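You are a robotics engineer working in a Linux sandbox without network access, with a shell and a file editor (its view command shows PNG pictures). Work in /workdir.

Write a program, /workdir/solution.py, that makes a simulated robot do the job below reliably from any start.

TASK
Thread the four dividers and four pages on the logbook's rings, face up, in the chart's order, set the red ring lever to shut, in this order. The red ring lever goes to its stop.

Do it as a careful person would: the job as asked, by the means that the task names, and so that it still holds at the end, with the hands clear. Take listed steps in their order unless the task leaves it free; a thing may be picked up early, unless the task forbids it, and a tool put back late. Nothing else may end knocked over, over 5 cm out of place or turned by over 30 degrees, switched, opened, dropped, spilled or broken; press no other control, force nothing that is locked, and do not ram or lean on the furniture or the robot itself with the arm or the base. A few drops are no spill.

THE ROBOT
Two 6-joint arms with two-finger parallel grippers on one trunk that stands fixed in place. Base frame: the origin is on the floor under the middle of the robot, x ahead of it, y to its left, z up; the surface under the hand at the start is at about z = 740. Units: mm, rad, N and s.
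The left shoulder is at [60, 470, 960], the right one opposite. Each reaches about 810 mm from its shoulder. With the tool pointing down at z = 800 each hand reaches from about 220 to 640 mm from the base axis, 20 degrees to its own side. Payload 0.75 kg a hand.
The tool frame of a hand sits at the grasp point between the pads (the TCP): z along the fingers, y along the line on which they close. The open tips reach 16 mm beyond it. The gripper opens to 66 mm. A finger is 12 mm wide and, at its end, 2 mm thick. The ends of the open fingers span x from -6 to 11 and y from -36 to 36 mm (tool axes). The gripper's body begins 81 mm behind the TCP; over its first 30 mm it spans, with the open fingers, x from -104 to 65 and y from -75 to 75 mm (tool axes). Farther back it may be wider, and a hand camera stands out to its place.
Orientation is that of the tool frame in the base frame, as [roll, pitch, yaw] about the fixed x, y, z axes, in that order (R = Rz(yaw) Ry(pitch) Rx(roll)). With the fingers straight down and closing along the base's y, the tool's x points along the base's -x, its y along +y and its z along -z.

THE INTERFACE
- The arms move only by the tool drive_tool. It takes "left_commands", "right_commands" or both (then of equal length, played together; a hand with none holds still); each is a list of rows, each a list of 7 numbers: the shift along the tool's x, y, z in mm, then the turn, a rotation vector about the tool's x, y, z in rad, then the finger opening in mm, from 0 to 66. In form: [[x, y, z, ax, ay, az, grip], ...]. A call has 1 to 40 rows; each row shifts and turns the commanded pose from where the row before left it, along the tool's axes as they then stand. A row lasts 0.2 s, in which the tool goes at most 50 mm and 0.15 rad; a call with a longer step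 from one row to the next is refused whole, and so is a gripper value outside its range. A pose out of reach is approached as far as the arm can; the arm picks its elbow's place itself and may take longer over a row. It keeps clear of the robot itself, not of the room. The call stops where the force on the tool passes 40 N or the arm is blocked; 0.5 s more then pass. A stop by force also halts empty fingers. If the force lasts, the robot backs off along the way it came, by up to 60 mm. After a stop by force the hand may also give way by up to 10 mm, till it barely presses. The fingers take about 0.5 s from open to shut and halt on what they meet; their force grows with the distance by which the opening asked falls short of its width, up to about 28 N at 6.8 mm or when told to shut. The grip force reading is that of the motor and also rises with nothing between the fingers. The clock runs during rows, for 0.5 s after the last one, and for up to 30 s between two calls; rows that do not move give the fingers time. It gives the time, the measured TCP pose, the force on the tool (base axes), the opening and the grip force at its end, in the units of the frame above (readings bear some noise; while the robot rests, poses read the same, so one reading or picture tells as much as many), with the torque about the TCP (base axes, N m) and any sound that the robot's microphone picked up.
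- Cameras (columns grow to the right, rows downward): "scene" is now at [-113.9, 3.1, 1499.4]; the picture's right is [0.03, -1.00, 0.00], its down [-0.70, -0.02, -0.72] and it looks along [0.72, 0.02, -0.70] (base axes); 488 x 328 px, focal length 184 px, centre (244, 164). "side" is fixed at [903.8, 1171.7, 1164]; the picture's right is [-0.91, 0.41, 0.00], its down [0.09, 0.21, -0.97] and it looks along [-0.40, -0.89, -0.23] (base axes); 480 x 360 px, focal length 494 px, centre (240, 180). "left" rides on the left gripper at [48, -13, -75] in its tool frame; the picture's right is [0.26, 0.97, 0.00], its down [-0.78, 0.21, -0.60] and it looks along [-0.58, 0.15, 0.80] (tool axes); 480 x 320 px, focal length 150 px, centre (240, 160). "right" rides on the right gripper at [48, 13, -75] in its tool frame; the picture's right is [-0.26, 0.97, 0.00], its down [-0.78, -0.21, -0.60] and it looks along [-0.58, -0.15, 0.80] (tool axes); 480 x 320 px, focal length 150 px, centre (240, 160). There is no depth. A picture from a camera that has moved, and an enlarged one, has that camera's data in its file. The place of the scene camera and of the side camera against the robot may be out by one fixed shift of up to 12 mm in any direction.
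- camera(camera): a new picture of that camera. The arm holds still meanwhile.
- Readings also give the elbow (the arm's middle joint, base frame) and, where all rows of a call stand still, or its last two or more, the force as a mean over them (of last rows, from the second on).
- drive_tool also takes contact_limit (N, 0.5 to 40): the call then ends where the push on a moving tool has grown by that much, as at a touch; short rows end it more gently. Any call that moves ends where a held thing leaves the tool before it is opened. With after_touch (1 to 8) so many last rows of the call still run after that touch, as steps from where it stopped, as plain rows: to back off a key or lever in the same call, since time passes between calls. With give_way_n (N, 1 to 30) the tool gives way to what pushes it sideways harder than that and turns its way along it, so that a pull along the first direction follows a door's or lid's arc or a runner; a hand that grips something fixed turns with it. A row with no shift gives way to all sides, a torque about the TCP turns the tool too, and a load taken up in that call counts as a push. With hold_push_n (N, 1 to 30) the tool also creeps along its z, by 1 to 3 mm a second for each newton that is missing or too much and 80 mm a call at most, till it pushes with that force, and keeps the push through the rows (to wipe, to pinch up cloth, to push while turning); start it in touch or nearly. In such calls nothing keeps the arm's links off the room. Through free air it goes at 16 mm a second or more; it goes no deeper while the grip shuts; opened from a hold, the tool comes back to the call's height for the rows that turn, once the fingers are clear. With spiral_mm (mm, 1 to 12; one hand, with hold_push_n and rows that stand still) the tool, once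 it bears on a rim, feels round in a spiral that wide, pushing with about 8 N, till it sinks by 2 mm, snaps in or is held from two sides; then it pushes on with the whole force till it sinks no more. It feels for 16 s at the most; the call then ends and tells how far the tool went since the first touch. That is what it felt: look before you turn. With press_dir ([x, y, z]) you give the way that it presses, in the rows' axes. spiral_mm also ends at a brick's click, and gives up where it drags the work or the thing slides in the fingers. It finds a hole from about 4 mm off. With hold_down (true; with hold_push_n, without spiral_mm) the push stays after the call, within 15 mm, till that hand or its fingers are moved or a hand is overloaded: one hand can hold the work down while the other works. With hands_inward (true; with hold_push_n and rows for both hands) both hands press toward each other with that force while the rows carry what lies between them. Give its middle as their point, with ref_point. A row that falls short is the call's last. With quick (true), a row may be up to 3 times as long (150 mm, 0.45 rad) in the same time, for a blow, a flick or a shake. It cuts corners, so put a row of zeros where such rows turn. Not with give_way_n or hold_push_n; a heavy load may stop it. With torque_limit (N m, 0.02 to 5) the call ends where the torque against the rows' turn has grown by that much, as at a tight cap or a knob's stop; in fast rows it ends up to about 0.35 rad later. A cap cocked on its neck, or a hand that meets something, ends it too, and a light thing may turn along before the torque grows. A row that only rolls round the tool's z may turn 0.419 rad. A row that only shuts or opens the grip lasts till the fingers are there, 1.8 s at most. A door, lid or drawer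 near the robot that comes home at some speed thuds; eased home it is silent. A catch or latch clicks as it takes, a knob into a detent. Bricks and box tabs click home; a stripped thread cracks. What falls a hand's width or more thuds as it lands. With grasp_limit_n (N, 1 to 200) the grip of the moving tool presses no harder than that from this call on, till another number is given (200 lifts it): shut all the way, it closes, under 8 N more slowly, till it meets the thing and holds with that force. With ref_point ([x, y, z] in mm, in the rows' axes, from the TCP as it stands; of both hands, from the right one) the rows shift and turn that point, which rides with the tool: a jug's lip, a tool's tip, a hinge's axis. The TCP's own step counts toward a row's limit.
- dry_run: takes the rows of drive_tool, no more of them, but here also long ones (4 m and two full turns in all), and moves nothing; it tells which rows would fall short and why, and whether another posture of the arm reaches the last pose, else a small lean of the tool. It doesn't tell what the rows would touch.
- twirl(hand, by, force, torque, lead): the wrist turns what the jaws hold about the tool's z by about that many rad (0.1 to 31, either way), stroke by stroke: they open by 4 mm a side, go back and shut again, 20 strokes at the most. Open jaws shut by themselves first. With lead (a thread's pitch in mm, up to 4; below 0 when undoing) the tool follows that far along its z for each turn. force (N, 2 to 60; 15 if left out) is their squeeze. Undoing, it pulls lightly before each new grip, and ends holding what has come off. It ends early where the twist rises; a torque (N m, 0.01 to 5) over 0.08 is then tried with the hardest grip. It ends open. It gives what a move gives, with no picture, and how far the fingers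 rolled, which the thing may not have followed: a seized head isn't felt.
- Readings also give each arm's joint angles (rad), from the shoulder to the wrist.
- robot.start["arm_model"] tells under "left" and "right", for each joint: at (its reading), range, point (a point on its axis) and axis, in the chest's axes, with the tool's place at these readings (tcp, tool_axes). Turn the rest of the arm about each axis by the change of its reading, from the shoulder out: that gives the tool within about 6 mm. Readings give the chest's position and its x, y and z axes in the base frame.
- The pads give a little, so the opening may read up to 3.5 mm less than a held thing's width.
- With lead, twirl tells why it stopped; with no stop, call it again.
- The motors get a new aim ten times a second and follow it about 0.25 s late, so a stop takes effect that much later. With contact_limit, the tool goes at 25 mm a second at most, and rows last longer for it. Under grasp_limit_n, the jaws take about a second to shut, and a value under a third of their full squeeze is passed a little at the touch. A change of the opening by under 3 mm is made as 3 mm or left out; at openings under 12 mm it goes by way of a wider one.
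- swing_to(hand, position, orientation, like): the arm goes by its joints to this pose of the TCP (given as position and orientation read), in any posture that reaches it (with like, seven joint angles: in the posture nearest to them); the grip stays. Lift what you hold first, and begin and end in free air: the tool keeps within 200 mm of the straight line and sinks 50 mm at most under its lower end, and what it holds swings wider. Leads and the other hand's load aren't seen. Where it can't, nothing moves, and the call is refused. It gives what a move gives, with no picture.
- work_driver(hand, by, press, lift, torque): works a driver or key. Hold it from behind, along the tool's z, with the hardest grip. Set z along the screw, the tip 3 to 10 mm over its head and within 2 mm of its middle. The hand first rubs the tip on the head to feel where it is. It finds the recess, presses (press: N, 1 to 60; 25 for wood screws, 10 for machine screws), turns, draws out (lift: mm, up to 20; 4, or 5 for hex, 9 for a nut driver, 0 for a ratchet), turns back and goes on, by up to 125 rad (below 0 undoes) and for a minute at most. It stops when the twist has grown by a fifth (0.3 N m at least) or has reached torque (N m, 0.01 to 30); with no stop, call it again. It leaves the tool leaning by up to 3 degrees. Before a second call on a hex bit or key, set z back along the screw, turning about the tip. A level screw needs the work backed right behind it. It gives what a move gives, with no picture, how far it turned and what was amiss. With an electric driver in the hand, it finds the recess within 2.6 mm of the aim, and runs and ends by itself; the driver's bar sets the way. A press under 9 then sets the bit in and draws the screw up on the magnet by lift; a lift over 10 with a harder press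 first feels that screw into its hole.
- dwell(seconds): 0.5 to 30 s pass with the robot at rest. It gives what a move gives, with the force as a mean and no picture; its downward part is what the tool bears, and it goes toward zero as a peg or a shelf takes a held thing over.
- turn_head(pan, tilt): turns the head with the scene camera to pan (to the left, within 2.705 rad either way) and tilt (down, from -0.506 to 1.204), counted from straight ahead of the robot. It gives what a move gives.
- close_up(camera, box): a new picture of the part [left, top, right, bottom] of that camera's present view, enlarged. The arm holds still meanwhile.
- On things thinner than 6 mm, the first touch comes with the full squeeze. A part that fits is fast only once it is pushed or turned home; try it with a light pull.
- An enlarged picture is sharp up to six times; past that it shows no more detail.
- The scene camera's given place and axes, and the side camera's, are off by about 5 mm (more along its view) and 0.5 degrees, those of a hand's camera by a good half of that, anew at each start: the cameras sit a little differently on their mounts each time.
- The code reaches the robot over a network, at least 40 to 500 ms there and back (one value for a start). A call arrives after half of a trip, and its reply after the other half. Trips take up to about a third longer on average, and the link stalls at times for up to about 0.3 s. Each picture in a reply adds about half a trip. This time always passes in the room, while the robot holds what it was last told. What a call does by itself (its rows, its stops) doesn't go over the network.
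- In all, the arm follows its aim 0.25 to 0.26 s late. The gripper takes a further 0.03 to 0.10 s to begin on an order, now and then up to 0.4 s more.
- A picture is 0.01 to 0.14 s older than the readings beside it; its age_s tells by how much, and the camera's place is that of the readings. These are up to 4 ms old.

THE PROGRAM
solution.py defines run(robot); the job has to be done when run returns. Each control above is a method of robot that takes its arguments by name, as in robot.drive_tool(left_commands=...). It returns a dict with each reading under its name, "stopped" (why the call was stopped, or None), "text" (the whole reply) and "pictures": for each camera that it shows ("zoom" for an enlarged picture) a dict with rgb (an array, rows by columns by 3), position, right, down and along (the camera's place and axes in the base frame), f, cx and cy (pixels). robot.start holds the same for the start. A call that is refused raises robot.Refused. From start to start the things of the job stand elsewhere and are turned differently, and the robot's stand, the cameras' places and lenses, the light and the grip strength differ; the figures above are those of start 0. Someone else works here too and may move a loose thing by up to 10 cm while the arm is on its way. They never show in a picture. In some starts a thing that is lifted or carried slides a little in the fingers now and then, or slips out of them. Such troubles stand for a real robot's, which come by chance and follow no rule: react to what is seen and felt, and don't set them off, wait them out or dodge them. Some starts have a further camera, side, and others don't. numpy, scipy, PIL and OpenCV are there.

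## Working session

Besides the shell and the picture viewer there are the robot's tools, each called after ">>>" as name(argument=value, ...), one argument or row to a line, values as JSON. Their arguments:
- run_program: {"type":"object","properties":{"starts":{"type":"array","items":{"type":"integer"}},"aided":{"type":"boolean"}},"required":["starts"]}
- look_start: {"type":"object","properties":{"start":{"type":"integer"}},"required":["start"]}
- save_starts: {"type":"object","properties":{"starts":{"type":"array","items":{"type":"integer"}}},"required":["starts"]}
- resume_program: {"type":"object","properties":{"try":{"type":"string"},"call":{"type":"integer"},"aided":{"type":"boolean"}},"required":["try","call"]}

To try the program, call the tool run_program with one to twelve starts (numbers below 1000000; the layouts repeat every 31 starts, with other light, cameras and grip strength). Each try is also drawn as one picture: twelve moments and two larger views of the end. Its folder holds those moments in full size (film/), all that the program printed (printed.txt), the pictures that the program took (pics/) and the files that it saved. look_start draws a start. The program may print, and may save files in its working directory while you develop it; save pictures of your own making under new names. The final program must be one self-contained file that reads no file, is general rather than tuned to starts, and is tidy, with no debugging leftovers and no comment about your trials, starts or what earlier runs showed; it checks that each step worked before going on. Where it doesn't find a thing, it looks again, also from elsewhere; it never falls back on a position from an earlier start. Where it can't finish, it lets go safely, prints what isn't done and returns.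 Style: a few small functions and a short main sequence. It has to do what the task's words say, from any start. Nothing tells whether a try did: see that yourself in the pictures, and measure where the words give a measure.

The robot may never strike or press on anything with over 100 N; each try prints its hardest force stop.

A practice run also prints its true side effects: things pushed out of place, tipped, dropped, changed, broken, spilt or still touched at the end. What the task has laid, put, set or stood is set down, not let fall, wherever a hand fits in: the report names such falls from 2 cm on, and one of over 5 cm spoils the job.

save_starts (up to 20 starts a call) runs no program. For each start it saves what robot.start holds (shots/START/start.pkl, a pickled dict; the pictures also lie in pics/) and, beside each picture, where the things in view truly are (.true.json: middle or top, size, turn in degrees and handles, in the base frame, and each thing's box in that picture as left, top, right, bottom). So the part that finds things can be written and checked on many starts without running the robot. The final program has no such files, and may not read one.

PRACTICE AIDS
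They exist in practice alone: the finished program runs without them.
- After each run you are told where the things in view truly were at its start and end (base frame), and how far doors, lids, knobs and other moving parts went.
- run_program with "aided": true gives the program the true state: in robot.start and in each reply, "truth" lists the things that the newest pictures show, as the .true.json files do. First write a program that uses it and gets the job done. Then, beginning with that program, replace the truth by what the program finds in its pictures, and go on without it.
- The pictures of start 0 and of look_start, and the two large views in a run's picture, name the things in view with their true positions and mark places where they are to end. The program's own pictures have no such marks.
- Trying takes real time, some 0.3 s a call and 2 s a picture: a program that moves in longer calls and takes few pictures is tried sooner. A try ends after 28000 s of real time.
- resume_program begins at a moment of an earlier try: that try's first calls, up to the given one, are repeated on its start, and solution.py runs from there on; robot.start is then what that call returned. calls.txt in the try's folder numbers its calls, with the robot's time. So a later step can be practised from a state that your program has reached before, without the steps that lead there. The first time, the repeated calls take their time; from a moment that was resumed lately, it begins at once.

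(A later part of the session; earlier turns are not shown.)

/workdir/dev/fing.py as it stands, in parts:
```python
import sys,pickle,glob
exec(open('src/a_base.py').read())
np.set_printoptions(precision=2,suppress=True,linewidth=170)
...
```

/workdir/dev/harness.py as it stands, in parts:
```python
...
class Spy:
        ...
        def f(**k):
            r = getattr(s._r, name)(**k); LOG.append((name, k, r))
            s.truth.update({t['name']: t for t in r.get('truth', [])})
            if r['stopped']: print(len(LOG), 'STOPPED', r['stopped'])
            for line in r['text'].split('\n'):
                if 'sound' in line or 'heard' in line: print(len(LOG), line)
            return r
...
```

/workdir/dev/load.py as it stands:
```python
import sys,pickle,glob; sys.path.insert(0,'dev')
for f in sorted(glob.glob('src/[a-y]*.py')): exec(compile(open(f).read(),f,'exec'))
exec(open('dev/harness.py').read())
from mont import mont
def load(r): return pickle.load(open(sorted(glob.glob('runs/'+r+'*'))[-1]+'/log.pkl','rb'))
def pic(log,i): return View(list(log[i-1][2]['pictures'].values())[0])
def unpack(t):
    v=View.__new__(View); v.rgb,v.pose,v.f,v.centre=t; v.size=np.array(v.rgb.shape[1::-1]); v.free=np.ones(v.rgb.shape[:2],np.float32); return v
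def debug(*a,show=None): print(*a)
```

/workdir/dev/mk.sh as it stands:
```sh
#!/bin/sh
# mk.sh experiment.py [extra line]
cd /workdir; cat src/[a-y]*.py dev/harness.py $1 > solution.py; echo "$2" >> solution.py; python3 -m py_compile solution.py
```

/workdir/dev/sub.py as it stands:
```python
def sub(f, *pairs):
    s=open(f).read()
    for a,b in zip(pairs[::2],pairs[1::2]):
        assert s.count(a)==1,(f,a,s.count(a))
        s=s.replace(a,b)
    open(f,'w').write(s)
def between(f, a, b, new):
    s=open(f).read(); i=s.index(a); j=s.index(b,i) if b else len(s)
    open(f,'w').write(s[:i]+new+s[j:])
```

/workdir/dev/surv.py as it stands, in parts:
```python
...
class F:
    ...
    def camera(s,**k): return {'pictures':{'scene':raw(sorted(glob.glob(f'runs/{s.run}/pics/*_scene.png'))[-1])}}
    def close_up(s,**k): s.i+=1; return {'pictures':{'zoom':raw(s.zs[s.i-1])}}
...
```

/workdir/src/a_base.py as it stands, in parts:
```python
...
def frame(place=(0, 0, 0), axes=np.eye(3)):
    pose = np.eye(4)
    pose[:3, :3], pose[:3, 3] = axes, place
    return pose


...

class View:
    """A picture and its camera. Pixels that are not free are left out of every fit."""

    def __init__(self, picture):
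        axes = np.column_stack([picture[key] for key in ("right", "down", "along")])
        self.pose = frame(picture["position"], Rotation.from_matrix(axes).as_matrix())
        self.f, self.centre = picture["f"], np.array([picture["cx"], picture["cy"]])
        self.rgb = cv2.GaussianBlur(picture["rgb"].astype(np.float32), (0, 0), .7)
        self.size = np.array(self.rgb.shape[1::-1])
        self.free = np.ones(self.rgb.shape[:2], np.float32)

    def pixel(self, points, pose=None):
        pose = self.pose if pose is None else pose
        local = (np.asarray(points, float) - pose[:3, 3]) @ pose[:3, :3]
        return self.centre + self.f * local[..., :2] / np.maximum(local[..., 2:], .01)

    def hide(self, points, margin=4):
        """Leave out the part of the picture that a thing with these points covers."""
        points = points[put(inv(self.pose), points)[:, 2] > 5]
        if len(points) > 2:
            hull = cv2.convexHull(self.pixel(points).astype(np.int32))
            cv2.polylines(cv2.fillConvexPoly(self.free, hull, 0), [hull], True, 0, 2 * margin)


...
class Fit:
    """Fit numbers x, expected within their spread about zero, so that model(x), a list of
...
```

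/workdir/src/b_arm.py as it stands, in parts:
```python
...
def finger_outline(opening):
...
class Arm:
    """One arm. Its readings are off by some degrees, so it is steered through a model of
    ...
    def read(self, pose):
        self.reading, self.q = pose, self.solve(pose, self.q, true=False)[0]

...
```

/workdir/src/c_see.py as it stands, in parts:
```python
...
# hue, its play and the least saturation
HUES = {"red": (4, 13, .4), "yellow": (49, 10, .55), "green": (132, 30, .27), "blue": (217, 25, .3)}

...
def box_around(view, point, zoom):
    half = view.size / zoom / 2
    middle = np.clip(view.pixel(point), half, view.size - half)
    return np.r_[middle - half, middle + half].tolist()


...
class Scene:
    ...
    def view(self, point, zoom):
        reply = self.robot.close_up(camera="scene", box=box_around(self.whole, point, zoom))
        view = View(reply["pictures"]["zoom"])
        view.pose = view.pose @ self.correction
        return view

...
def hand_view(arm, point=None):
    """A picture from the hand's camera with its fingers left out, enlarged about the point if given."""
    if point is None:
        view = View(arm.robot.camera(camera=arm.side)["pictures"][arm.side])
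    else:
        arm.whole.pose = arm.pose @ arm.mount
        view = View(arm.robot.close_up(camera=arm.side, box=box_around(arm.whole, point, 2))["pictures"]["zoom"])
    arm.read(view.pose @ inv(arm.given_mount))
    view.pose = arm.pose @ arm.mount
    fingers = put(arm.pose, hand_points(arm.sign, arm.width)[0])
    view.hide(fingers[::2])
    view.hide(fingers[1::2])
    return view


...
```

View /tmp/a.png

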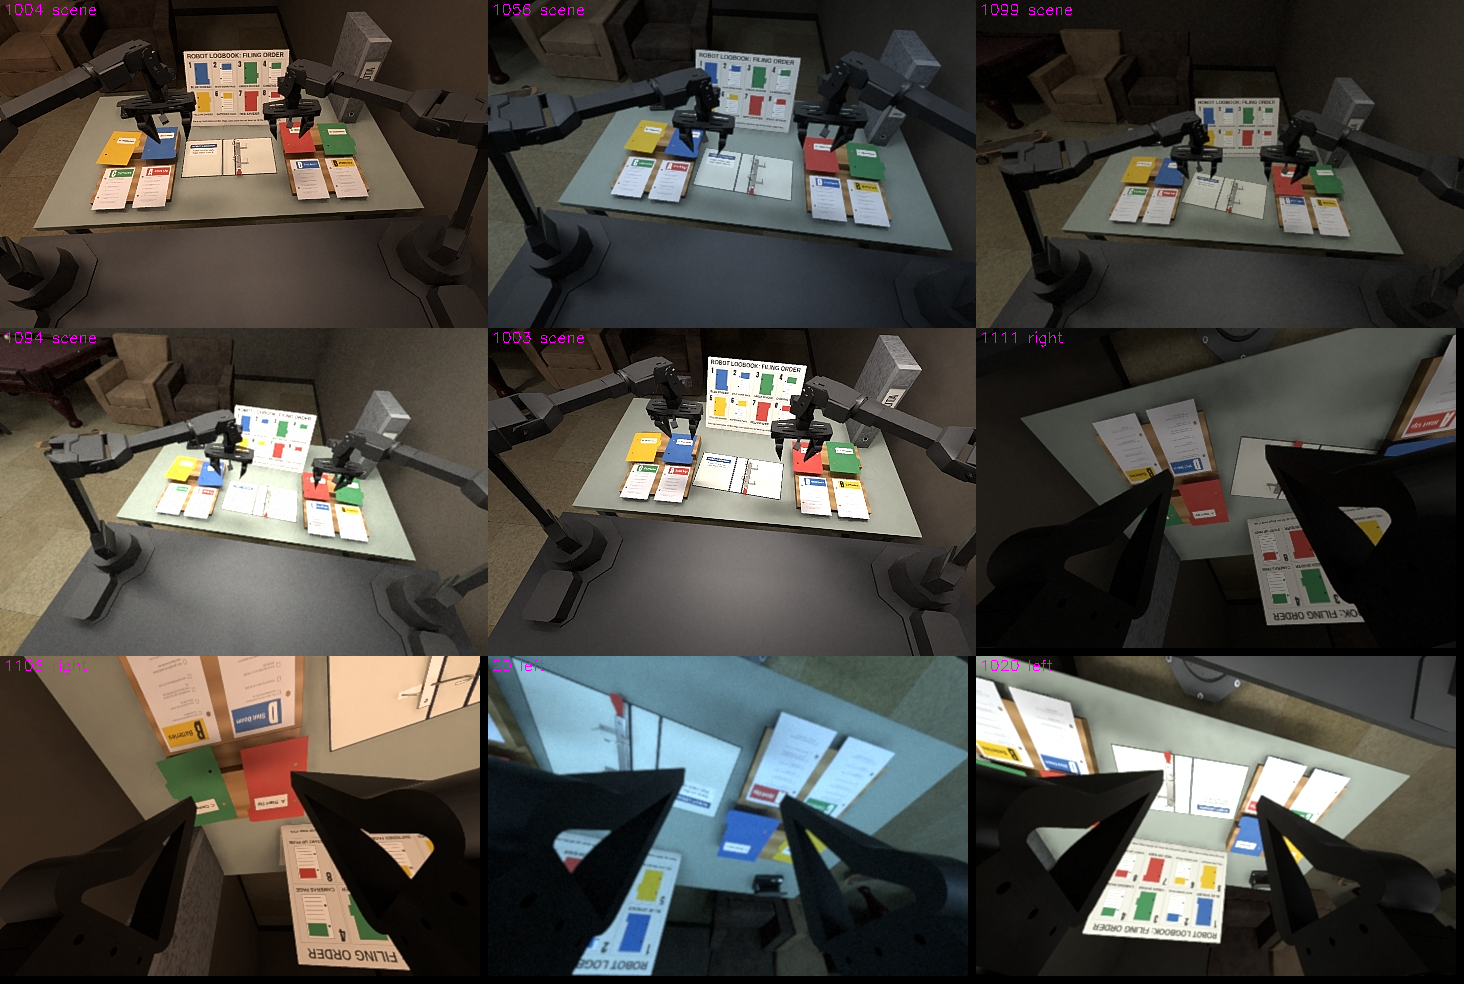

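```bash
cd /workdir; cat > dev/t_hue.py <<'E'
import glob,cv2,json,numpy as np
np.set_printoptions(linewidth=200,precision=2,suppress=True)
def white(rgb,p=98):
    low=rgb.min(2); return np.median(rgb[low>=np.percentile(low,p)],0)
def white2(rgb):
    px=rgb.reshape(-1,3); px=px[px.max(1)<250]; low=px.min(1); return np.median(px[low>=np.percentile(low,97)],0)
N={'yellow divider':49,'batteries page':49,'red divider':4,'start up page':4,'green divider':132,'cameras page':132,'blue divider':217,'shut down page':217}
for mode in ('raw','wb','wb2'):
    R={n:[] for n in N}; R['wood']=[]; names={n:[] for n in R}
    for d in sorted(glob.glob('shots/*')):
        im=cv2.GaussianBlur(cv2.imread(d+'/pics/000_scene.png')[...,::-1].astype(np.float32),(0,0),.5)
        if mode!='raw': im=im*np.float32((224,220,210))/(white if mode=='wb' else white2)(im)
        h,s,v=cv2.split(cv2.cvtColor(im/255,cv2.COLOR_RGB2HSV))
        for t in json.load(open(d+'/pics/000_scene.true.json'))['things']:
            if t['name'] in N:
                a,b,c,e=t['box']
                if 'page' in t['name']: e=(b*3+e*2)//5
                dh=(h[b:e,a:c]-N[t['name']]+180)%360-180; ch=(s*v)[b:e,a:c]*(abs(dh)<(22 if N[t['name']]<60 else 40))
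                m=ch>=np.sort(ch.ravel())[-40]
                if ch[m].min()>0.08: R[t['name']].append((np.median(dh[m])+N[t['name']],np.median(s[b:e,a:c][m]))); names[t['name']].append(d[6:])
                if t['name']=='cameras page':
                    a,b,c,e=t['box']; sl=np.s_[b+5:e,a-3:c+8]; ch=(s*v)[sl]*(abs(h[sl]-35)<25); m=ch>=np.sort(ch.ravel())[-40]
                    R['wood'].append((np.median(h[sl][m]),np.median(s[sl][m]))); names['wood'].append(d[6:])
    print(mode)
    for n in R:
        r=np.array(R[n]); print(f'  {n:16}',len(r),np.percentile(r[:,0],[0,2,50,98,100]).round(),np.percentile(r[:,1],[0,2,50,98,100]),[names[n][i] for i in (r[:,0].argmin(),r[:,0].argmax(),r[:,1].argmin())])
E
python3 dev/t_hue.py
```

```text
raw
  yellow divider   171 [39. 41. 45. 51. 60.] [0.61 0.68 0.75 0.79 0.81] ['1004', '1094', '1055']
  batteries page   171 [39. 42. 46. 52. 56.] [0.57 0.63 0.7  0.76 0.78] ['1004', '1055', '1055']
  red divider      171 [1. 3. 5. 7. 7.] [0.55 0.6  0.66 0.71 0.73] ['1056', '1029', '1055']
  start up page    171 [-3.  1.  5.  9. 10.] [0.29 0.42 0.56 0.67 0.72] ['1056', '1094', '1094']
  green divider    171 [111. 117. 131. 141. 148.] [0.4  0.42 0.46 0.51 0.53] ['1004', '1056', '1118']
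  cameras page     171 [ 98. 104. 125. 142. 153.] [0.23 0.27 0.35 0.45 0.51] ['1004', '1056', '1094']
  blue divider     171 [213. 214. 216. 218. 219.] [0.45 0.49 0.57 0.62 0.66] ['1029', '1049', '1067']
  shut down page   171 [213. 213. 217. 220. 223.] [0.3  0.36 0.51 0.62 0.65] ['1055', '1019', '1019']
  wood             171 [28. 29. 32. 37. 41.] [0.32 0.37 0.47 0.53 0.58] ['1004', '1117', '1055']
wb
  yellow divider   171 [44. 44. 45. 48. 58.] [0.65 0.68 0.75 0.78 0.79] ['1033', '1094', '1055']
  batteries page   171 [43. 45. 46. 48. 53.] [0.61 0.64 0.7  0.76 0.77] ['1029', '1094', '1055']
  red divider      171 [4. 4. 5. 7. 7.] [0.6  0.63 0.66 0.68 0.69] ['1135', '1094', '1055']
  start up page    171 [ 3.  4.  5.  8. 14.] [0.33 0.45 0.56 0.65 0.68] ['1054', '1094', '1094']
  green divider    171 [116. 124. 132. 135. 138.] [0.4  0.43 0.46 0.48 0.48] ['1067', '1055', '1067']
  cameras page     171 [ 99. 112. 125. 134. 136.] [0.23 0.26 0.35 0.43 0.48] ['1067', '1056', '1094']
  blue divider     171 [213. 214. 216. 218. 218.] [0.46 0.51 0.57 0.59 0.61] ['1094', '1077', '1067']
  shut down page   171 [212. 214. 217. 220. 221.] [0.31 0.38 0.5  0.6  0.63] ['1055', '1019', '1020']
  wood             171 [28. 31. 32. 34. 37.] [0.38 0.43 0.47 0.52 0.52] ['1067', '1094', '1055']
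wb2
  yellow divider   171 [44. 45. 45. 48. 56.] [0.62 0.67 0.75 0.77 0.79] ['1010', '1094', '1067']
  batteries page   171 [45. 45. 46. 48. 52.] [0.62 0.64 0.7  0.76 0.77] ['1005', '1003', '1055']
  red divider      171 [3. 4. 5. 6. 7.] [0.6  0.63 0.65 0.67 0.68] ['1055', '1091', '1094']
  start up page    171 [3. 3. 5. 7. 7.] [0.29 0.44 0.55 0.64 0.67] ['1055', '1084', '1094']
  green divider    171 [125. 128. 132. 136. 138.] [0.41 0.43 0.46 0.48 0.48] ['1091', '1055', '1067']
  cameras page     171 [113. 117. 126. 133. 137.] [0.19 0.27 0.35 0.43 0.48] ['1107', '1056', '1094']
  blue divider     171 [214. 215. 217. 218. 219.] [0.54 0.54 0.57 0.59 0.61] ['16', '1094', '1067']
  shut down page   171 [214. 215. 217. 220. 221.] [0.37 0.39 0.51 0.61 0.62] ['1079', '1094', '1094']
  wood             171 [29. 31. 32. 33. 34.] [0.37 0.42 0.46 0.5  0.52] ['1067', '1066', '1094']
```

```bash
cd /workdir; cp -r src old/src_c; python3 - <<'E'
exec(open('dev/sub.py').read())
sub('src/a_base.py','''class View:
    """A picture and its camera. Pixels that are not free are left out of every fit."""

    def __init__(self, picture):
''','''def white_balance(rgb):
    """The gains that give the lightest pixels short of overexposure the usual colour of paper."""
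    pixels = rgb[rgb.max(2) < 250]
    lightest = pixels[pixels.min(1) >= np.percentile(pixels.min(1), 97)]
    return np.float32((224, 220, 210)) / np.median(lightest, 0)


class View:
    """A picture and its camera, colour-balanced by itself or like an earlier view of that camera.
    Pixels that are not free are left out of every fit."""

    def __init__(self, picture, like=None):
''','''        self.rgb = cv2.GaussianBlur(picture["rgb"].astype(np.float32), (0, 0), .7)
''','''        self.rgb = cv2.GaussianBlur(picture["rgb"].astype(np.float32), (0, 0), .7)
        self.gains = like.gains if like else white_balance(self.rgb)
        self.rgb *= self.gains
''')
sub('src/c_see.py','''view = View(reply["pictures"]["zoom"])''','''view = View(reply["pictures"]["zoom"], self.whole)''',
'''        view = View(arm.robot.camera(camera=arm.side)["pictures"][arm.side])
    else:
        arm.whole.pose = arm.pose @ arm.mount
        view = View(arm.robot.close_up(camera=arm.side, box=box_around(arm.whole, point, 2))["pictures"]["zoom"])
''','''        picture = arm.robot.camera(camera=arm.side)["pictures"][arm.side]
    else:
        arm.whole.pose = arm.pose @ arm.mount
        picture = arm.robot.close_up(camera=arm.side, box=box_around(arm.whole, point, 2))["pictures"]["zoom"]
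    view = View(picture, arm.whole)
''',
'''HUES = {"red": (4, 13, .4), "yellow": (49, 10, .55), "green": (132, 30, .27), "blue": (217, 25, .3)}''',
'''HUES = {"red": (4, 13, .35), "yellow": (52, 13, .5), "green": (132, 30, .22), "blue": (217, 25, .3)}''')
E
cat > dev/t_fing.py <<'E'
exec(open('/workdir/dev/load.py').read())
np.set_printoptions(precision=2,suppress=True,linewidth=200)
R=[]
for d in sorted(glob.glob('shots/*')):
    st=pickle.load(open(d+'/start.pkl','rb'))
    class F: start=st
    for side in ('left','right'):
        a=Arm(F,side); v=a.whole; f=Fit(lambda x:[(v,frame(x)@a.mount,finger_outline(a.width))],[3]*3,(2,2))
        R.append((d[6:],side,np.r_[(a.mount@inv(a.given_mount))[:3,3],f.share,v.gains]))
X=np.array([r[2] for r in R]); print(np.percentile(X,[0,1,10,50,90,99,100],axis=0))
for i in list(X[:,3].argsort()[:4])+list(norm(X[:,:3],axis=1).argsort()[-4:]): print(R[i])
E
OPENBLAS_NUM_THREADS=1 python3 dev/t_fing.py; cat dev/harness.py | head -70
```

```text
[[-8.62 -5.83 -8.18  0.83  0.9   0.89  0.86]
 [-7.05 -4.51 -6.02  0.9   0.91  0.9   0.86]
 [-4.45 -2.74 -2.88  0.94  0.92  0.92  0.9 ]
 [-0.8  -0.16  1.1   0.98  1.01  1.01  1.01]
 [ 2.54  2.53  4.84  1.    1.15  1.15  1.17]
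 [ 4.48  4.2   8.8   1.    1.31  1.3   1.35]
 [ 6.07  5.38 11.26  1.    1.68  1.69  1.67]]
('1007', 'left', array([-0.45, -0.41,  2.29,  0.83,  1.16,  1.18,  1.16]))
('1131', 'left', array([-0.77,  0.89,  1.93,  0.89,  1.02,  1.07,  1.08]))
('1011', 'left', array([-3.33, -0.28,  2.23,  0.89,  0.98,  0.97,  0.96]))
('1040', 'left', array([-4.66,  0.3 ,  4.33,  0.9 ,  1.02,  1.07,  1.03]))
('1060', 'left', array([-5.59, -0.2 ,  9.22,  0.98,  1.02,  1.01,  0.97]))
('1137', 'left', array([-6.6 ,  2.85,  8.53,  0.99,  0.92,  0.9 ,  0.9 ]))
('1102', 'left', array([-7.81,  0.68,  8.79,  0.91,  1.06,  1.03,  1.01]))
('30', 'left', array([-8.62,  0.44, 11.26,  0.99,  0.92,  0.91,  0.91]))

# ---- dev harness
import pickle, time, os, traceback
np.set_printoptions(precision=1, suppress=True, linewidth=200)
LOG = []
PAGE_NAMES = {'shut down page': 'blue', 'cameras page': 'green', 'batteries page': 'yellow', 'start up page': 'red'}
def draw_fit(v, T, E, k=2, gam=.7):
    im = cv2.resize((255*(v.rgb[..., ::-1]/255.)**gam).astype(np.uint8), None, fx=k, fy=k, interpolation=cv2.INTER_CUBIC)
    im[cv2.resize(v.free, im.shape[1::-1]) < .5, 0] = 120
    g, U, n, seen = match_edges(v, T, E, 2)
    for u, a, w in zip(v.pixel(E[:, :3], T), g, U):
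        if abs(u).max() < 2000: cv2.circle(im, tuple(int(t) for t in np.round(u*k*16-8)), 18, (0, 255, 0) if a and np.linalg.norm(u-w) < 1.2 else (255, 0, 255), -1, cv2.LINE_AA, 4)
    return im
QUIET = set()
DBG = []
def debug(*a, show=None):
    if a[0] in QUIET: return
    DBG.append(' '.join(map(str, (len(LOG),) + a)))
    for i, part in enumerate(show or []):
        cv2.imwrite(f'fit{len(LOG):03d}_{a[0]}_{i}.jpg', draw_fit(*part))
class Spy:
    def __init__(s, robot):
        s._r = robot; s.start = robot.start; s.Refused = robot.Refused; s.truth = {t['name']: t for t in robot.start.get('truth', [])}
    def __getattr__(s, name):
        def f(**k):
            r = getattr(s._r, name)(**k); LOG.append((name, k, r))
            s.truth.update({t['name']: t for t in r.get('truth', [])})
            if r['stopped']: print(len(LOG), 'STOPPED', r['stopped'])
            for line in r['text'].split('\n'):
                if 'sound' in line or 'heard' in line: print(len(LOG), line)
            return r
        return f
def true_places(truth):
    P = {}
    for n, t in truth.items():
        if n in PAGE_NAMES:
            c = np.array(t['own_corners']); d = c[3]+c[2]-c[0]-c[1]; a = np.arctan2(d[1], d[0])
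            P['page', PAGE_NAMES[n]] = flat(*c.mean(0)[:2], a, LEVEL['page']) @ frame((0, 44, 0))
        elif 'divider' in n:
            P['divider', n.split()[0]] = flat(*t['centre'][:2], np.radians(t['yaw']+90), LEVEL['divider']) @ frame((0, 44, 0))
        elif 'binder' in n:
            P[BINDER] = flat(*t['centre'][:2], np.radians(t['yaw']+90), LEVEL['binder']) @ frame((0, 32, 0))
    return P
def dzoom(robot, cam, p, k):
    v = View(robot.camera(camera=cam)['pictures'][cam]) if cam != 'side' or 'side' not in robot.start['pictures'] else View(robot.start['pictures']['side'])
    h = v.size/k/2; u = np.clip(v.pixel(p), h, v.size-h)
    return View(robot.close_up(camera=cam, box=[*map(float, u-h), *map(float, u+h)])['pictures']['zoom'])
main_run = run
def run(robot):
    robot = Spy(robot)
    try: exp(robot)
    except Trouble as t: print(len(LOG), 'TROUBLE', t, traceback.extract_tb(t.__traceback__)[2].name)
    except Exception: traceback.print_exc(-2, file=__import__('sys').stdout)
    finally: open('dbg.txt', 'w').write('\n'.join(DBG)+'\n'); pickle.dump(TRACK, open('track.pkl', 'wb')); pickle.dump((robot.start, LOG), open('log.pkl', 'wb'))
def tname(th): return {v: k for k, v in PAGE_NAMES.items()}[th[1]] if th[0] == 'page' else th[1]+' divider'
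SNAP = True
def snap(job, th, S=None):
    if not SNAP: return
    r = job.robot; t = r.truth[tname(th)]; p = np.array(t['centre'])
    v = job.scene.view(p, 4.5)
    if 'side' in r.start['pictures']: dzoom(r, 'side', p, 3.5)
    t = r.truth[tname(th)]
    debug('snap', th, np.array(t.get('own_corners', t['centre'])).astype(int).tolist(), t.get('yaw'), t.get('tilt'), 'w', job.left.width, job.right.width, show=None if S is None else [(v, v.pose, placed(S, OUTLINE[th]))])

def lever_snap(job, goal):
    r = job.robot; B = job.places[BINDER]; p = put(B, (-80, 32, 20))
    job.scene.view(p, 6)
    if 'side' in r.start['pictures']: dzoom(r, 'side', p, 6)
    r.camera(camera='right')
    debug('lever', put(inv(B) @ job.right.pose, TIP - (0, 33, 0)), job.right.force, r.truth['red ring lever'].get('now'), r.truth['logbook binder']['centre'], r.truth['logbook binder']['yaw'])
```

```bash
cd /workdir; sed -i 's|(255\*(v.rgb\[..., ::-1\]/255.)\*\*gam)|(255*(np.clip(v.rgb[..., ::-1],0,255)/255.)**gam)|' dev/harness.py; cat dev/e12.py; sh dev/mk.sh dev/e12.py
```

```text
SNAP = False
def lever_snap(job, goal):
    r = job.left.robot; B = job.places[BINDER]
    r.camera(camera='right')
    if r.truth: debug('lever', put(inv(B) @ job.right.pose, TIP), job.right.force, r.truth['red ring lever'].get('now'), r.truth['logbook binder']['centre'], r.truth['logbook binder']['yaw'])
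exp = main_run
```

>>> run_program(
  starts=[551752,1094,1003,1104,1020,1111,1106,1004,1056,1099,1018,1055],
)

```text
start 551752: the program ran to its end; ended at 1088 s after 580 calls; force stops 0; side effects: none; picture: runs/056_start551752/film.png
truly, at the start (base frame, mm): blue divider middle [558.0, 288.0, 786.0], turned -91.0 degrees; shut down page middle [380.0, -254.0, 762.0], its own corners [[294.0, -204.0, 761.0], [294.0, -312.0, 762.0], [465.0, -312.0, 762.0], [465.0, -204.0, 762.0]], 100% lying open; green divider middle [562.0, -423.0, 786.0], turned -86.0 degrees; cameras page middle [380.0, 436.0, 762.0], its own corners [[295.0, 486.0, 761.0], [295.0, 378.0, 761.0], [466.0, 378.0, 762.0], [466.0, 486.0, 762.0]], 100% lying open; yellow divider middle [558.0, 444.0, 786.0], turned -88.0 degrees; batteries page middle [380.0, -388.0, 762.0], its own corners [[294.0, -338.0, 761.0], [294.0, -446.0, 761.0], [465.0, -446.0, 762.0], [465.0, -338.0, 762.0]], 100% lying open; red divider middle [540.0, -250.0, 786.0], turned -90.0 degrees; start up page middle [380.0, 302.0, 762.0], its own corners [[295.0, 352.0, 761.0], [295.0, 244.0, 761.0], [466.0, 244.0, 762.0], [466.0, 352.0, 762.0]], 100% lying open; logbook binder middle [458.0, -71.0, 756.0], turned -100.0 degrees; red ring lever middle [383.0, 7.0, 751.0], turned to 45.0 degrees (shut 0.0, open 45.0); logbook ring bow middle [471.0, 5.0, 774.0], turned to 45.0 degrees (shut 0.0, open 45.0); logbook front cover middle [493.0, 132.0, 741.0], turned to -0.0 degrees (shut 90.0, open 0.0); logbook spine middle [476.0, 31.0, 741.0], turned to -0.0 degrees (shut 90.0, open 0.0)
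truly, at the end (base frame, mm): blue divider middle [456.0, -81.0, 744.0], turned -99.0 degrees; shut down page middle [454.0, -77.0, 745.0], its own corners [[380.0, -11.0, 745.0], [359.0, -117.0, 745.0], [527.0, -150.0, 745.0], [548.0, -44.0, 745.0]], 100% lying open; green divider middle [457.0, -78.0, 746.0], turned -100.0 degrees; cameras page middle [453.0, -75.0, 747.0], its own corners [[379.0, -9.0, 747.0], [358.0, -115.0, 747.0], [526.0, -148.0, 747.0], [547.0, -42.0, 747.0]], 100% lying open; yellow divider middle [455.0, -81.0, 748.0], turned -99.0 degrees; batteries page middle [454.0, -75.0, 749.0], its own corners [[381.0, -9.0, 749.0], [358.0, -114.0, 749.0], [526.0, -149.0, 749.0], [548.0, -44.0, 749.0]], 100% lying open; red divider middle [454.0, -81.0, 750.0], turned -99.0 degrees; start up page middle [454.0, -76.0, 751.0], its own corners [[379.0, -12.0, 751.0], [359.0, -118.0, 750.0], [528.0, -149.0, 750.0], [547.0, -42.0, 751.0]], 100% lying open; logbook binder middle [456.0, -68.0, 756.0], turned -100.0 degrees; red ring lever middle [390.0, 9.0, 761.0], turned to -0.0 degrees (shut 0.0, open 45.0)
truly, parts that move: red ring lever turns from 0 (shut) to 45 (open) degrees: 45 at the start, -0 to 45 on the way, -0 at the end; logbook ring bow turns from 0 (shut) to 45 (open) degrees: 45 at the start, -0 to 45 on the way, -0 at the end; logbook front cover turns from 90 (shut) to 0 (open) degrees: -0 at the start, -0 to 1.7 on the way, -0 at the end; logbook spine turns from 90 (shut) to 0 (open) degrees: -0 at the start, -2.3 to -0 on the way, -0 at the end; hole punch lever turns from 0 (shut) to 16 (open) degrees: -0 at the start, -0 to -0 on the way, -0 at the end
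All eight sheets are on the rings, and the rings are shut.

start 1094: the program ran to its end; ended at 1035 s after 595 calls; force stops 0; side effects: none; picture: runs/056_start1094/film.png
truly, at the start (base frame, mm): blue divider middle [553.0, 284.0, 786.0], turned -83.0 degrees; shut down page middle [380.0, -254.0, 762.0], its own corners [[294.0, -204.0, 761.0], [294.0, -312.0, 762.0], [465.0, -312.0, 762.0], [465.0, -204.0, 762.0]], 100% lying open; green divider middle [551.0, -410.0, 786.0], turned -96.0 degrees; cameras page middle [380.0, 436.0, 762.0], its own corners [[295.0, 486.0, 761.0], [295.0, 378.0, 761.0], [466.0, 378.0, 762.0], [466.0, 486.0, 762.0]], 100% lying open; yellow divider middle [565.0, 453.0, 786.0], turned -94.0 degrees; batteries page middle [380.0, -388.0, 762.0], its own corners [[294.0, -338.0, 761.0], [294.0, -446.0, 761.0], [465.0, -446.0, 762.0], [465.0, -338.0, 762.0]], 100% lying open; red divider middle [554.0, -253.0, 786.0], turned -90.0 degrees; start up page middle [380.0, 302.0, 762.0], its own corners [[295.0, 352.0, 761.0], [295.0, 244.0, 761.0], [466.0, 244.0, 762.0], [466.0, 352.0, 762.0]], 100% lying open; logbook binder middle [446.0, -87.0, 756.0], turned -93.0 degrees; red ring lever middle [363.0, -18.0, 751.0], turned to 45.0 degrees (shut 0.0, open 45.0); logbook ring bow middle [450.0, -10.0, 774.0], turned to 45.0 degrees (shut 0.0, open 45.0); logbook front cover middle [457.0, 118.0, 741.0], turned to -0.0 degrees (shut 90.0, open 0.0); logbook spine middle [452.0, 16.0, 741.0], turned to -0.0 degrees (shut 90.0, open 0.0)
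truly, at the end (base frame, mm): blue divider middle [446.0, -98.0, 744.0], turned -93.0 degrees; shut down page middle [442.0, -95.0, 745.0], its own corners [[361.0, -38.0, 745.0], [352.0, -146.0, 745.0], [521.0, -161.0, 745.0], [532.0, -54.0, 745.0]], 100% lying open; green divider middle [446.0, -100.0, 746.0], turned -93.0 degrees; cameras page middle [446.0, -94.0, 747.0], its own corners [[362.0, -41.0, 747.0], [358.0, -149.0, 747.0], [529.0, -155.0, 747.0], [533.0, -47.0, 747.0]], 100% lying open; yellow divider middle [446.0, -99.0, 748.0], turned -93.0 degrees; batteries page middle [445.0, -95.0, 749.0], its own corners [[361.0, -43.0, 749.0], [358.0, -151.0, 749.0], [529.0, -155.0, 749.0], [532.0, -47.0, 749.0]], 100% lying open; red divider middle [445.0, -101.0, 750.0], turned -93.0 degrees; start up page middle [445.0, -96.0, 751.0], its own corners [[360.0, -43.0, 751.0], [358.0, -151.0, 750.0], [529.0, -155.0, 750.0], [531.0, -48.0, 751.0]], 100% lying open; logbook binder middle [445.0, -88.0, 756.0], turned -93.0 degrees; red ring lever middle [370.0, -20.0, 761.0], turned to -0.0 degrees (shut 0.0, open 45.0)
truly, parts that move: red ring lever turns from 0 (shut) to 45 (open) degrees: 45 at the start, -0 to 45 on the way, -0 at the end; logbook ring bow turns from 0 (shut) to 45 (open) degrees: 45 at the start, -0 to 45 on the way, -0 at the end; logbook front cover turns from 90 (shut) to 0 (open) degrees: -0 at the start, -0 to 1.6 on the way, -0 at the end; logbook spine turns from 90 (shut) to 0 (open) degrees: -0 at the start, -2.1 to -0 on the way, -0 at the end; hole punch lever turns from 0 (shut) to 16 (open) degrees: -0 at the start, -0 to -0 on the way, -0 at the end
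All eight sheets are on the rings, and the rings are shut.

start 1003: the program ran to its end; ended at 915 s after 565 calls; force stops 0; side effects: none; picture: runs/056_start1003/film.png
truly, at the start (base frame, mm): blue divider middle [552.0, 300.0, 786.0], turned -91.0 degrees; shut down page middle [380.0, -254.0, 762.0], its own corners [[294.0, -204.0, 761.0], [294.0, -312.0, 762.0], [465.0, -312.0, 762.0], [465.0, -204.0, 762.0]], 100% lying open; green divider middle [569.0, -391.0, 786.0], turned -91.0 degrees; cameras page middle [380.0, 436.0, 762.0], its own corners [[295.0, 486.0, 761.0], [295.0, 378.0, 761.0], [466.0, 378.0, 762.0], [466.0, 486.0, 762.0]], 100% lying open; yellow divider middle [543.0, 456.0, 786.0], turned -85.0 degrees; batteries page middle [380.0, -388.0, 762.0], its own corners [[294.0, -338.0, 761.0], [294.0, -446.0, 761.0], [465.0, -446.0, 762.0], [465.0, -338.0, 762.0]], 100% lying open; red divider middle [553.0, -243.0, 786.0], turned -91.0 degrees; start up page middle [380.0, 302.0, 762.0], its own corners [[295.0, 352.0, 761.0], [295.0, 244.0, 761.0], [466.0, 244.0, 762.0], [466.0, 352.0, 762.0]], 100% lying open; logbook binder middle [457.0, -63.0, 756.0], turned -95.0 degrees; red ring lever middle [376.0, 9.0, 751.0], turned to 45.0 degrees (shut 0.0, open 45.0); logbook front cover middle [476.0, 142.0, 741.0], turned to -0.0 degrees (shut 90.0, open 0.0); logbook ring bow middle [464.0, 14.0, 774.0], turned to 45.0 degrees (shut 0.0, open 45.0); logbook spine middle [466.0, 40.0, 741.0], turned to -0.0 degrees (shut 90.0, open 0.0)
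truly, at the end (base frame, mm): blue divider middle [453.0, -73.0, 744.0], turned -97.0 degrees; shut down page middle [453.0, -68.0, 745.0], its own corners [[375.0, -8.0, 745.0], [362.0, -115.0, 745.0], [531.0, -136.0, 745.0], [544.0, -29.0, 745.0]], 100% lying open; green divider middle [455.0, -74.0, 746.0], turned -96.0 degrees; cameras page middle [453.0, -69.0, 747.0], its own corners [[374.0, -9.0, 747.0], [361.0, -116.0, 747.0], [531.0, -137.0, 747.0], [544.0, -29.0, 747.0]], 100% lying open; yellow divider middle [453.0, -71.0, 748.0], turned -96.0 degrees; batteries page middle [455.0, -69.0, 749.0], its own corners [[376.0, -10.0, 749.0], [364.0, -118.0, 749.0], [534.0, -136.0, 749.0], [545.0, -29.0, 749.0]], 100% lying open; red divider middle [454.0, -73.0, 750.0], turned -96.0 degrees; start up page middle [453.0, -70.0, 751.0], its own corners [[373.0, -11.0, 751.0], [362.0, -119.0, 750.0], [532.0, -136.0, 750.0], [543.0, -29.0, 751.0]], 100% lying open; logbook binder middle [455.0, -60.0, 756.0], turned -96.0 degrees; red ring lever middle [383.0, 11.0, 761.0], turned to -0.0 degrees (shut 0.0, open 45.0)
truly, parts that move: red ring lever turns from 0 (shut) to 45 (open) degrees: 45 at the start, -0 to 45 on the way, -0 at the end; logbook front cover turns from 90 (shut) to 0 (open) degrees: -0 at the start, -0 to 1.6 on the way, -0 at the end; logbook ring bow turns from 0 (shut) to 45 (open) degrees: 45 at the start, -0 to 45 on the way, -0 at the end; logbook spine turns from 90 (shut) to 0 (open) degrees: -0 at the start, -2.2 to -0 on the way, -0 at the end; hole punch lever turns from 0 (shut) to 16 (open) degrees: -0 at the start, -0 to -0 on the way, -0 at the end
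All eight sheets are on the rings, and the rings are shut.

start 1104: the program ran to its end; ended at 1176 s after 611 calls; force stops 0; side effects: none; picture: runs/056_start1104/film.png
truly, at the start (base frame, mm): blue divider middle [571.0, 294.0, 786.0], turned -91.0 degrees; shut down page middle [380.0, -254.0, 762.0], its own corners [[295.0, -204.0, 761.0], [294.0, -312.0, 762.0], [465.0, -312.0, 762.0], [465.0, -204.0, 762.0]], 100% lying open; green divider middle [559.0, -406.0, 786.0], turned -81.0 degrees; cameras page middle [380.0, 436.0, 762.0], its own corners [[295.0, 486.0, 761.0], [295.0, 378.0, 761.0], [465.0, 378.0, 762.0], [465.0, 486.0, 762.0]], 100% lying open; yellow divider middle [557.0, 447.0, 786.0], turned -85.0 degrees; batteries page middle [380.0, -388.0, 762.0], its own corners [[295.0, -338.0, 761.0], [295.0, -446.0, 761.0], [465.0, -446.0, 762.0], [465.0, -338.0, 762.0]], 100% lying open; red divider middle [553.0, -248.0, 786.0], turned -89.0 degrees; start up page middle [380.0, 302.0, 762.0], its own corners [[295.0, 352.0, 761.0], [295.0, 244.0, 761.0], [465.0, 244.0, 762.0], [465.0, 352.0, 762.0]], 100% lying open; logbook binder middle [492.0, -67.0, 756.0], turned -99.0 degrees; red ring lever middle [416.0, 9.0, 751.0], turned to 45.0 degrees (shut 0.0, open 45.0); logbook ring bow middle [504.0, 9.0, 774.0], turned to 45.0 degrees (shut 0.0, open 45.0); logbook spine middle [508.0, 35.0, 741.0], turned to -0.0 degrees (shut 90.0, open 0.0); logbook front cover middle [523.0, 136.0, 741.0], turned to -0.0 degrees (shut 90.0, open 0.0)
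truly, at the end (base frame, mm): blue divider middle [491.0, -77.0, 744.0], turned -99.0 degrees; shut down page middle [489.0, -73.0, 745.0], its own corners [[414.0, -8.0, 745.0], [394.0, -114.0, 745.0], [563.0, -146.0, 745.0], [582.0, -39.0, 745.0]], 100% lying open; green divider middle [493.0, -79.0, 746.0], turned -98.0 degrees; cameras page middle [489.0, -73.0, 747.0], its own corners [[414.0, -8.0, 747.0], [394.0, -114.0, 747.0], [563.0, -145.0, 747.0], [582.0, -39.0, 747.0]], 100% lying open; yellow divider middle [491.0, -79.0, 748.0], turned -98.0 degrees; batteries page middle [490.0, -73.0, 749.0], its own corners [[415.0, -8.0, 749.0], [395.0, -114.0, 749.0], [563.0, -146.0, 749.0], [583.0, -40.0, 749.0]], 100% lying open; red divider middle [490.0, -79.0, 750.0], turned -98.0 degrees; start up page middle [491.0, -75.0, 751.0], its own corners [[414.0, -14.0, 751.0], [398.0, -120.0, 750.0], [568.0, -144.0, 750.0], [583.0, -38.0, 751.0]], 100% lying open; logbook binder middle [492.0, -65.0, 756.0], turned -98.0 degrees; red ring lever middle [424.0, 9.0, 761.0], turned to -0.0 degrees (shut 0.0, open 45.0)
truly, parts that move: red ring lever turns from 0 (shut) to 45 (open) degrees: 45 at the start, -0 to 45 on the way, -0 at the end; logbook ring bow turns from 0 (shut) to 45 (open) degrees: 45 at the start, -0 to 45 on the way, -0 at the end; logbook spine turns from 90 (shut) to 0 (open) degrees: -0 at the start, -0.8 to -0 on the way, -0 at the end; logbook front cover turns from 90 (shut) to 0 (open) degrees: -0 at the start, -0.1 to 0.6 on the way, -0 at the end; hole punch lever turns from 0 (shut) to 16 (open) degrees: -0 at the start, -0 to -0 on the way, -0 at the end
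All eight sheets are on the rings, and the rings are shut.

start 1020: the program ran to its end; ended at 969 s after 632 calls; force stops 0; side effects: none; picture: runs/056_start1020/film.png
truly, at the start (base frame, mm): blue divider middle [555.0, 298.0, 786.0], turned -90.0 degrees; shut down page middle [380.0, -254.0, 762.0], its own corners [[294.0, -204.0, 761.0], [294.0, -312.0, 762.0], [465.0, -312.0, 762.0], [465.0, -204.0, 762.0]], 100% lying open; green divider middle [549.0, -413.0, 786.0], turned -96.0 degrees; cameras page middle [380.0, 436.0, 762.0], its own corners [[295.0, 486.0, 761.0], [295.0, 378.0, 761.0], [466.0, 378.0, 762.0], [466.0, 486.0, 762.0]], 100% lying open; yellow divider middle [566.0, 462.0, 786.0], turned -89.0 degrees; batteries page middle [380.0, -388.0, 762.0], its own corners [[294.0, -338.0, 761.0], [294.0, -446.0, 761.0], [465.0, -446.0, 762.0], [465.0, -338.0, 762.0]], 100% lying open; red divider middle [538.0, -247.0, 786.0], turned -89.0 degrees; start up page middle [380.0, 302.0, 762.0], its own corners [[295.0, 352.0, 761.0], [295.0, 244.0, 761.0], [466.0, 244.0, 762.0], [466.0, 352.0, 762.0]], 100% lying open; logbook binder middle [452.0, -61.0, 756.0], turned -85.0 degrees; red ring lever middle [360.0, -4.0, 751.0], turned to 45.0 degrees (shut 0.0, open 45.0); logbook ring bow middle [445.0, 16.0, 774.0], turned to 45.0 degrees (shut 0.0, open 45.0); logbook front cover middle [435.0, 144.0, 741.0], turned to -0.0 degrees (shut 90.0, open 0.0); logbook spine middle [443.0, 42.0, 741.0], turned to -0.0 degrees (shut 90.0, open 0.0)
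truly, at the end (base frame, mm): blue divider middle [451.0, -72.0, 744.0], turned -86.0 degrees; shut down page middle [448.0, -67.0, 745.0], its own corners [[361.0, -19.0, 745.0], [364.0, -127.0, 745.0], [535.0, -123.0, 745.0], [532.0, -15.0, 745.0]], 100% lying open; green divider middle [450.0, -72.0, 746.0], turned -87.0 degrees; cameras page middle [448.0, -67.0, 747.0], its own corners [[361.0, -20.0, 747.0], [365.0, -128.0, 747.0], [536.0, -122.0, 747.0], [532.0, -14.0, 747.0]], 100% lying open; yellow divider middle [450.0, -69.0, 748.0], turned -86.0 degrees; batteries page middle [450.0, -67.0, 749.0], its own corners [[362.0, -20.0, 749.0], [367.0, -128.0, 749.0], [538.0, -121.0, 748.0], [533.0, -13.0, 749.0]], 100% lying open; red divider middle [450.0, -72.0, 750.0], turned -86.0 degrees; start up page middle [448.0, -67.0, 751.0], its own corners [[360.0, -21.0, 751.0], [365.0, -129.0, 750.0], [536.0, -121.0, 750.0], [531.0, -13.0, 751.0]], 100% lying open; logbook binder middle [449.0, -59.0, 756.0], turned -86.0 degrees; red ring lever middle [366.0, -1.0, 761.0], turned to -0.0 degrees (shut 0.0, open 45.0)
truly, parts that move: red ring lever turns from 0 (shut) to 45 (open) degrees: 45 at the start, -0 to 45 on the way, -0 at the end; logbook ring bow turns from 0 (shut) to 45 (open) degrees: 45 at the start, -0 to 45 on the way, -0 at the end; logbook front cover turns from 90 (shut) to 0 (open) degrees: -0 at the start, -0 to 0.3 on the way, -0 at the end; logbook spine turns from 90 (shut) to 0 (open) degrees: -0 at the start, -0.4 to -0 on the way, -0 at the end; hole punch lever turns from 0 (shut) to 16 (open) degrees: -0 at the start, -0 to -0 on the way, -0 at the end
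All eight sheets are on the rings, and the rings are shut.

start 1111: the program ran to its end; ended at 924 s after 569 calls; force stops 0; side effects: none; picture: runs/056_start1111/film.png
truly, at the start (base frame, mm): blue divider middle [554.0, 263.0, 786.0], turned -91.0 degrees; shut down page middle [380.0, -254.0, 762.0], its own corners [[295.0, -204.0, 761.0], [294.0, -312.0, 762.0], [465.0, -312.0, 762.0], [465.0, -204.0, 762.0]], 100% lying open; green divider middle [555.0, -408.0, 786.0], turned -85.0 degrees; cameras page middle [380.0, 436.0, 762.0], its own corners [[295.0, 486.0, 761.0], [295.0, 378.0, 761.0], [465.0, 378.0, 762.0], [465.0, 486.0, 762.0]], 100% lying open; yellow divider middle [541.0, 449.0, 786.0], turned -86.0 degrees; batteries page middle [380.0, -388.0, 762.0], its own corners [[295.0, -338.0, 761.0], [295.0, -446.0, 761.0], [465.0, -446.0, 762.0], [465.0, -338.0, 762.0]], 100% lying open; red divider middle [568.0, -250.0, 786.0], turned -90.0 degrees; start up page middle [380.0, 302.0, 762.0], its own corners [[295.0, 352.0, 761.0], [295.0, 244.0, 761.0], [465.0, 244.0, 762.0], [465.0, 352.0, 762.0]], 100% lying open; logbook binder middle [510.0, -69.0, 756.0], turned -107.0 degrees; red ring lever middle [445.0, 18.0, 751.0], turned to 45.0 degrees (shut 0.0, open 45.0); logbook front cover middle [570.0, 128.0, 741.0], turned to -0.0 degrees (shut 90.0, open 0.0); logbook ring bow middle [532.0, 5.0, 774.0], turned to 45.0 degrees (shut 0.0, open 45.0); logbook spine middle [540.0, 30.0, 741.0], turned to -0.0 degrees (shut 90.0, open 0.0)
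truly, at the end (base frame, mm): blue divider middle [502.0, -81.0, 744.0], turned -108.0 degrees; shut down page middle [503.0, -77.0, 745.0], its own corners [[440.0, 0.0, 745.0], [403.0, -101.0, 745.0], [563.0, -161.0, 745.0], [601.0, -60.0, 745.0]], 100% lying open; green divider middle [503.0, -82.0, 746.0], turned -108.0 degrees; cameras page middle [503.0, -77.0, 747.0], its own corners [[439.0, -1.0, 747.0], [403.0, -102.0, 747.0], [564.0, -160.0, 747.0], [600.0, -58.0, 747.0]], 100% lying open; yellow divider middle [502.0, -80.0, 748.0], turned -109.0 degrees; batteries page middle [503.0, -77.0, 749.0], its own corners [[438.0, -1.0, 749.0], [403.0, -103.0, 749.0], [564.0, -160.0, 749.0], [600.0, -58.0, 749.0]], 100% lying open; red divider middle [503.0, -81.0, 750.0], turned -109.0 degrees; start up page middle [504.0, -78.0, 751.0], its own corners [[438.0, -4.0, 751.0], [405.0, -107.0, 750.0], [568.0, -159.0, 750.0], [601.0, -56.0, 751.0]], 100% lying open; logbook binder middle [508.0, -69.0, 756.0], turned -108.0 degrees; red ring lever middle [453.0, 16.0, 761.0], turned to -0.0 degrees (shut 0.0, open 45.0)
truly, parts that move: red ring lever turns from 0 (shut) to 45 (open) degrees: 45 at the start, -0 to 45 on the way, -0 at the end; logbook front cover turns from 90 (shut) to 0 (open) degrees: -0 at the start, -0.1 to 0.9 on the way, -0 at the end; logbook ring bow turns from 0 (shut) to 45 (open) degrees: 45 at the start, -0 to 45 on the way, -0 at the end; logbook spine turns from 90 (shut) to 0 (open) degrees: -0 at the start, -1.2 to -0 on the way, -0 at the end; hole punch lever turns from 0 (shut) to 16 (open) degrees: -0 at the start, -0 to -0 on the way, -0 at the end
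All eight sheets are on the rings, and the rings are shut.

start 1106: the program ran to its end; ended at 989 s after 568 calls; force stops 0; side effects: none; picture: runs/056_start1106/film.png
truly, at the start (base frame, mm): blue divider middle [558.0, 232.0, 786.0], turned -86.0 degrees; shut down page middle [380.0, -304.0, 762.0], its own corners [[295.0, -254.0, 761.0], [294.0, -362.0, 762.0], [465.0, -362.0, 762.0], [465.0, -254.0, 762.0]], 100% lying open; green divider middle [555.0, -461.0, 786.0], turned -85.0 degrees; cameras page middle [380.0, 386.0, 762.0], its own corners [[295.0, 436.0, 761.0], [295.0, 328.0, 761.0], [465.0, 328.0, 762.0], [465.0, 436.0, 762.0]], 100% lying open; yellow divider middle [545.0, 391.0, 786.0], turned -95.0 degrees; batteries page middle [380.0, -438.0, 762.0], its own corners [[295.0, -388.0, 761.0], [295.0, -496.0, 761.0], [465.0, -496.0, 762.0], [465.0, -388.0, 762.0]], 100% lying open; red divider middle [568.0, -300.0, 786.0], turned -90.0 degrees; start up page middle [380.0, 252.0, 762.0], its own corners [[295.0, 302.0, 761.0], [295.0, 194.0, 761.0], [465.0, 194.0, 762.0], [465.0, 302.0, 762.0]], 100% lying open; logbook binder middle [426.0, -118.0, 756.0], turned -81.0 degrees; red ring lever middle [330.0, -69.0, 751.0], turned to 45.0 degrees (shut 0.0, open 45.0); logbook front cover middle [393.0, 85.0, 741.0], turned to -0.0 degrees (shut 90.0, open 0.0); logbook ring bow middle [413.0, -42.0, 774.0], turned to 45.0 degrees (shut 0.0, open 45.0); logbook spine middle [409.0, -16.0, 741.0], turned to -0.0 degrees (shut 90.0, open 0.0); box file middle [805.0, -550.0, 920.0], turned -90.0 degrees
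truly, at the end (base frame, mm): blue divider middle [428.0, -126.0, 744.0], turned -81.0 degrees; shut down page middle [423.0, -125.0, 745.0], its own corners [[332.0, -87.0, 745.0], [347.0, -194.0, 745.0], [516.0, -170.0, 745.0], [501.0, -63.0, 745.0]], 100% lying open; green divider middle [427.0, -129.0, 746.0], turned -80.0 degrees; cameras page middle [424.0, -125.0, 747.0], its own corners [[332.0, -89.0, 747.0], [348.0, -195.0, 747.0], [517.0, -169.0, 747.0], [501.0, -62.0, 747.0]], 100% lying open; yellow divider middle [427.0, -129.0, 748.0], turned -81.0 degrees; batteries page middle [426.0, -123.0, 749.0], its own corners [[333.0, -87.0, 749.0], [351.0, -194.0, 749.0], [520.0, -166.0, 749.0], [502.0, -59.0, 749.0]], 100% lying open; red divider middle [426.0, -129.0, 750.0], turned -81.0 degrees; start up page middle [424.0, -124.0, 751.0], its own corners [[333.0, -87.0, 751.0], [348.0, -194.0, 750.0], [517.0, -169.0, 750.0], [502.0, -62.0, 751.0]], 100% lying open; logbook binder middle [425.0, -116.0, 756.0], turned -81.0 degrees; red ring lever middle [337.0, -66.0, 761.0], turned to -0.0 degrees (shut 0.0, open 45.0)
truly, parts that move: red ring lever turns from 0 (shut) to 45 (open) degrees: 45 at the start, -0 to 45 on the way, -0 at the end; logbook front cover turns from 90 (shut) to 0 (open) degrees: -0 at the start, -0 to 1.5 on the way, -0 at the end; logbook ring bow turns from 0 (shut) to 45 (open) degrees: 45 at the start, -0 to 45 on the way, -0 at the end; logbook spine turns from 90 (shut) to 0 (open) degrees: -0 at the start, -2 to -0 on the way, -0 at the end; hole punch lever turns from 0 (shut) to 16 (open) degrees: -0 at the start, -0 to -0 on the way, -0 at the end
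All eight sheets are on the rings, and the rings are shut.

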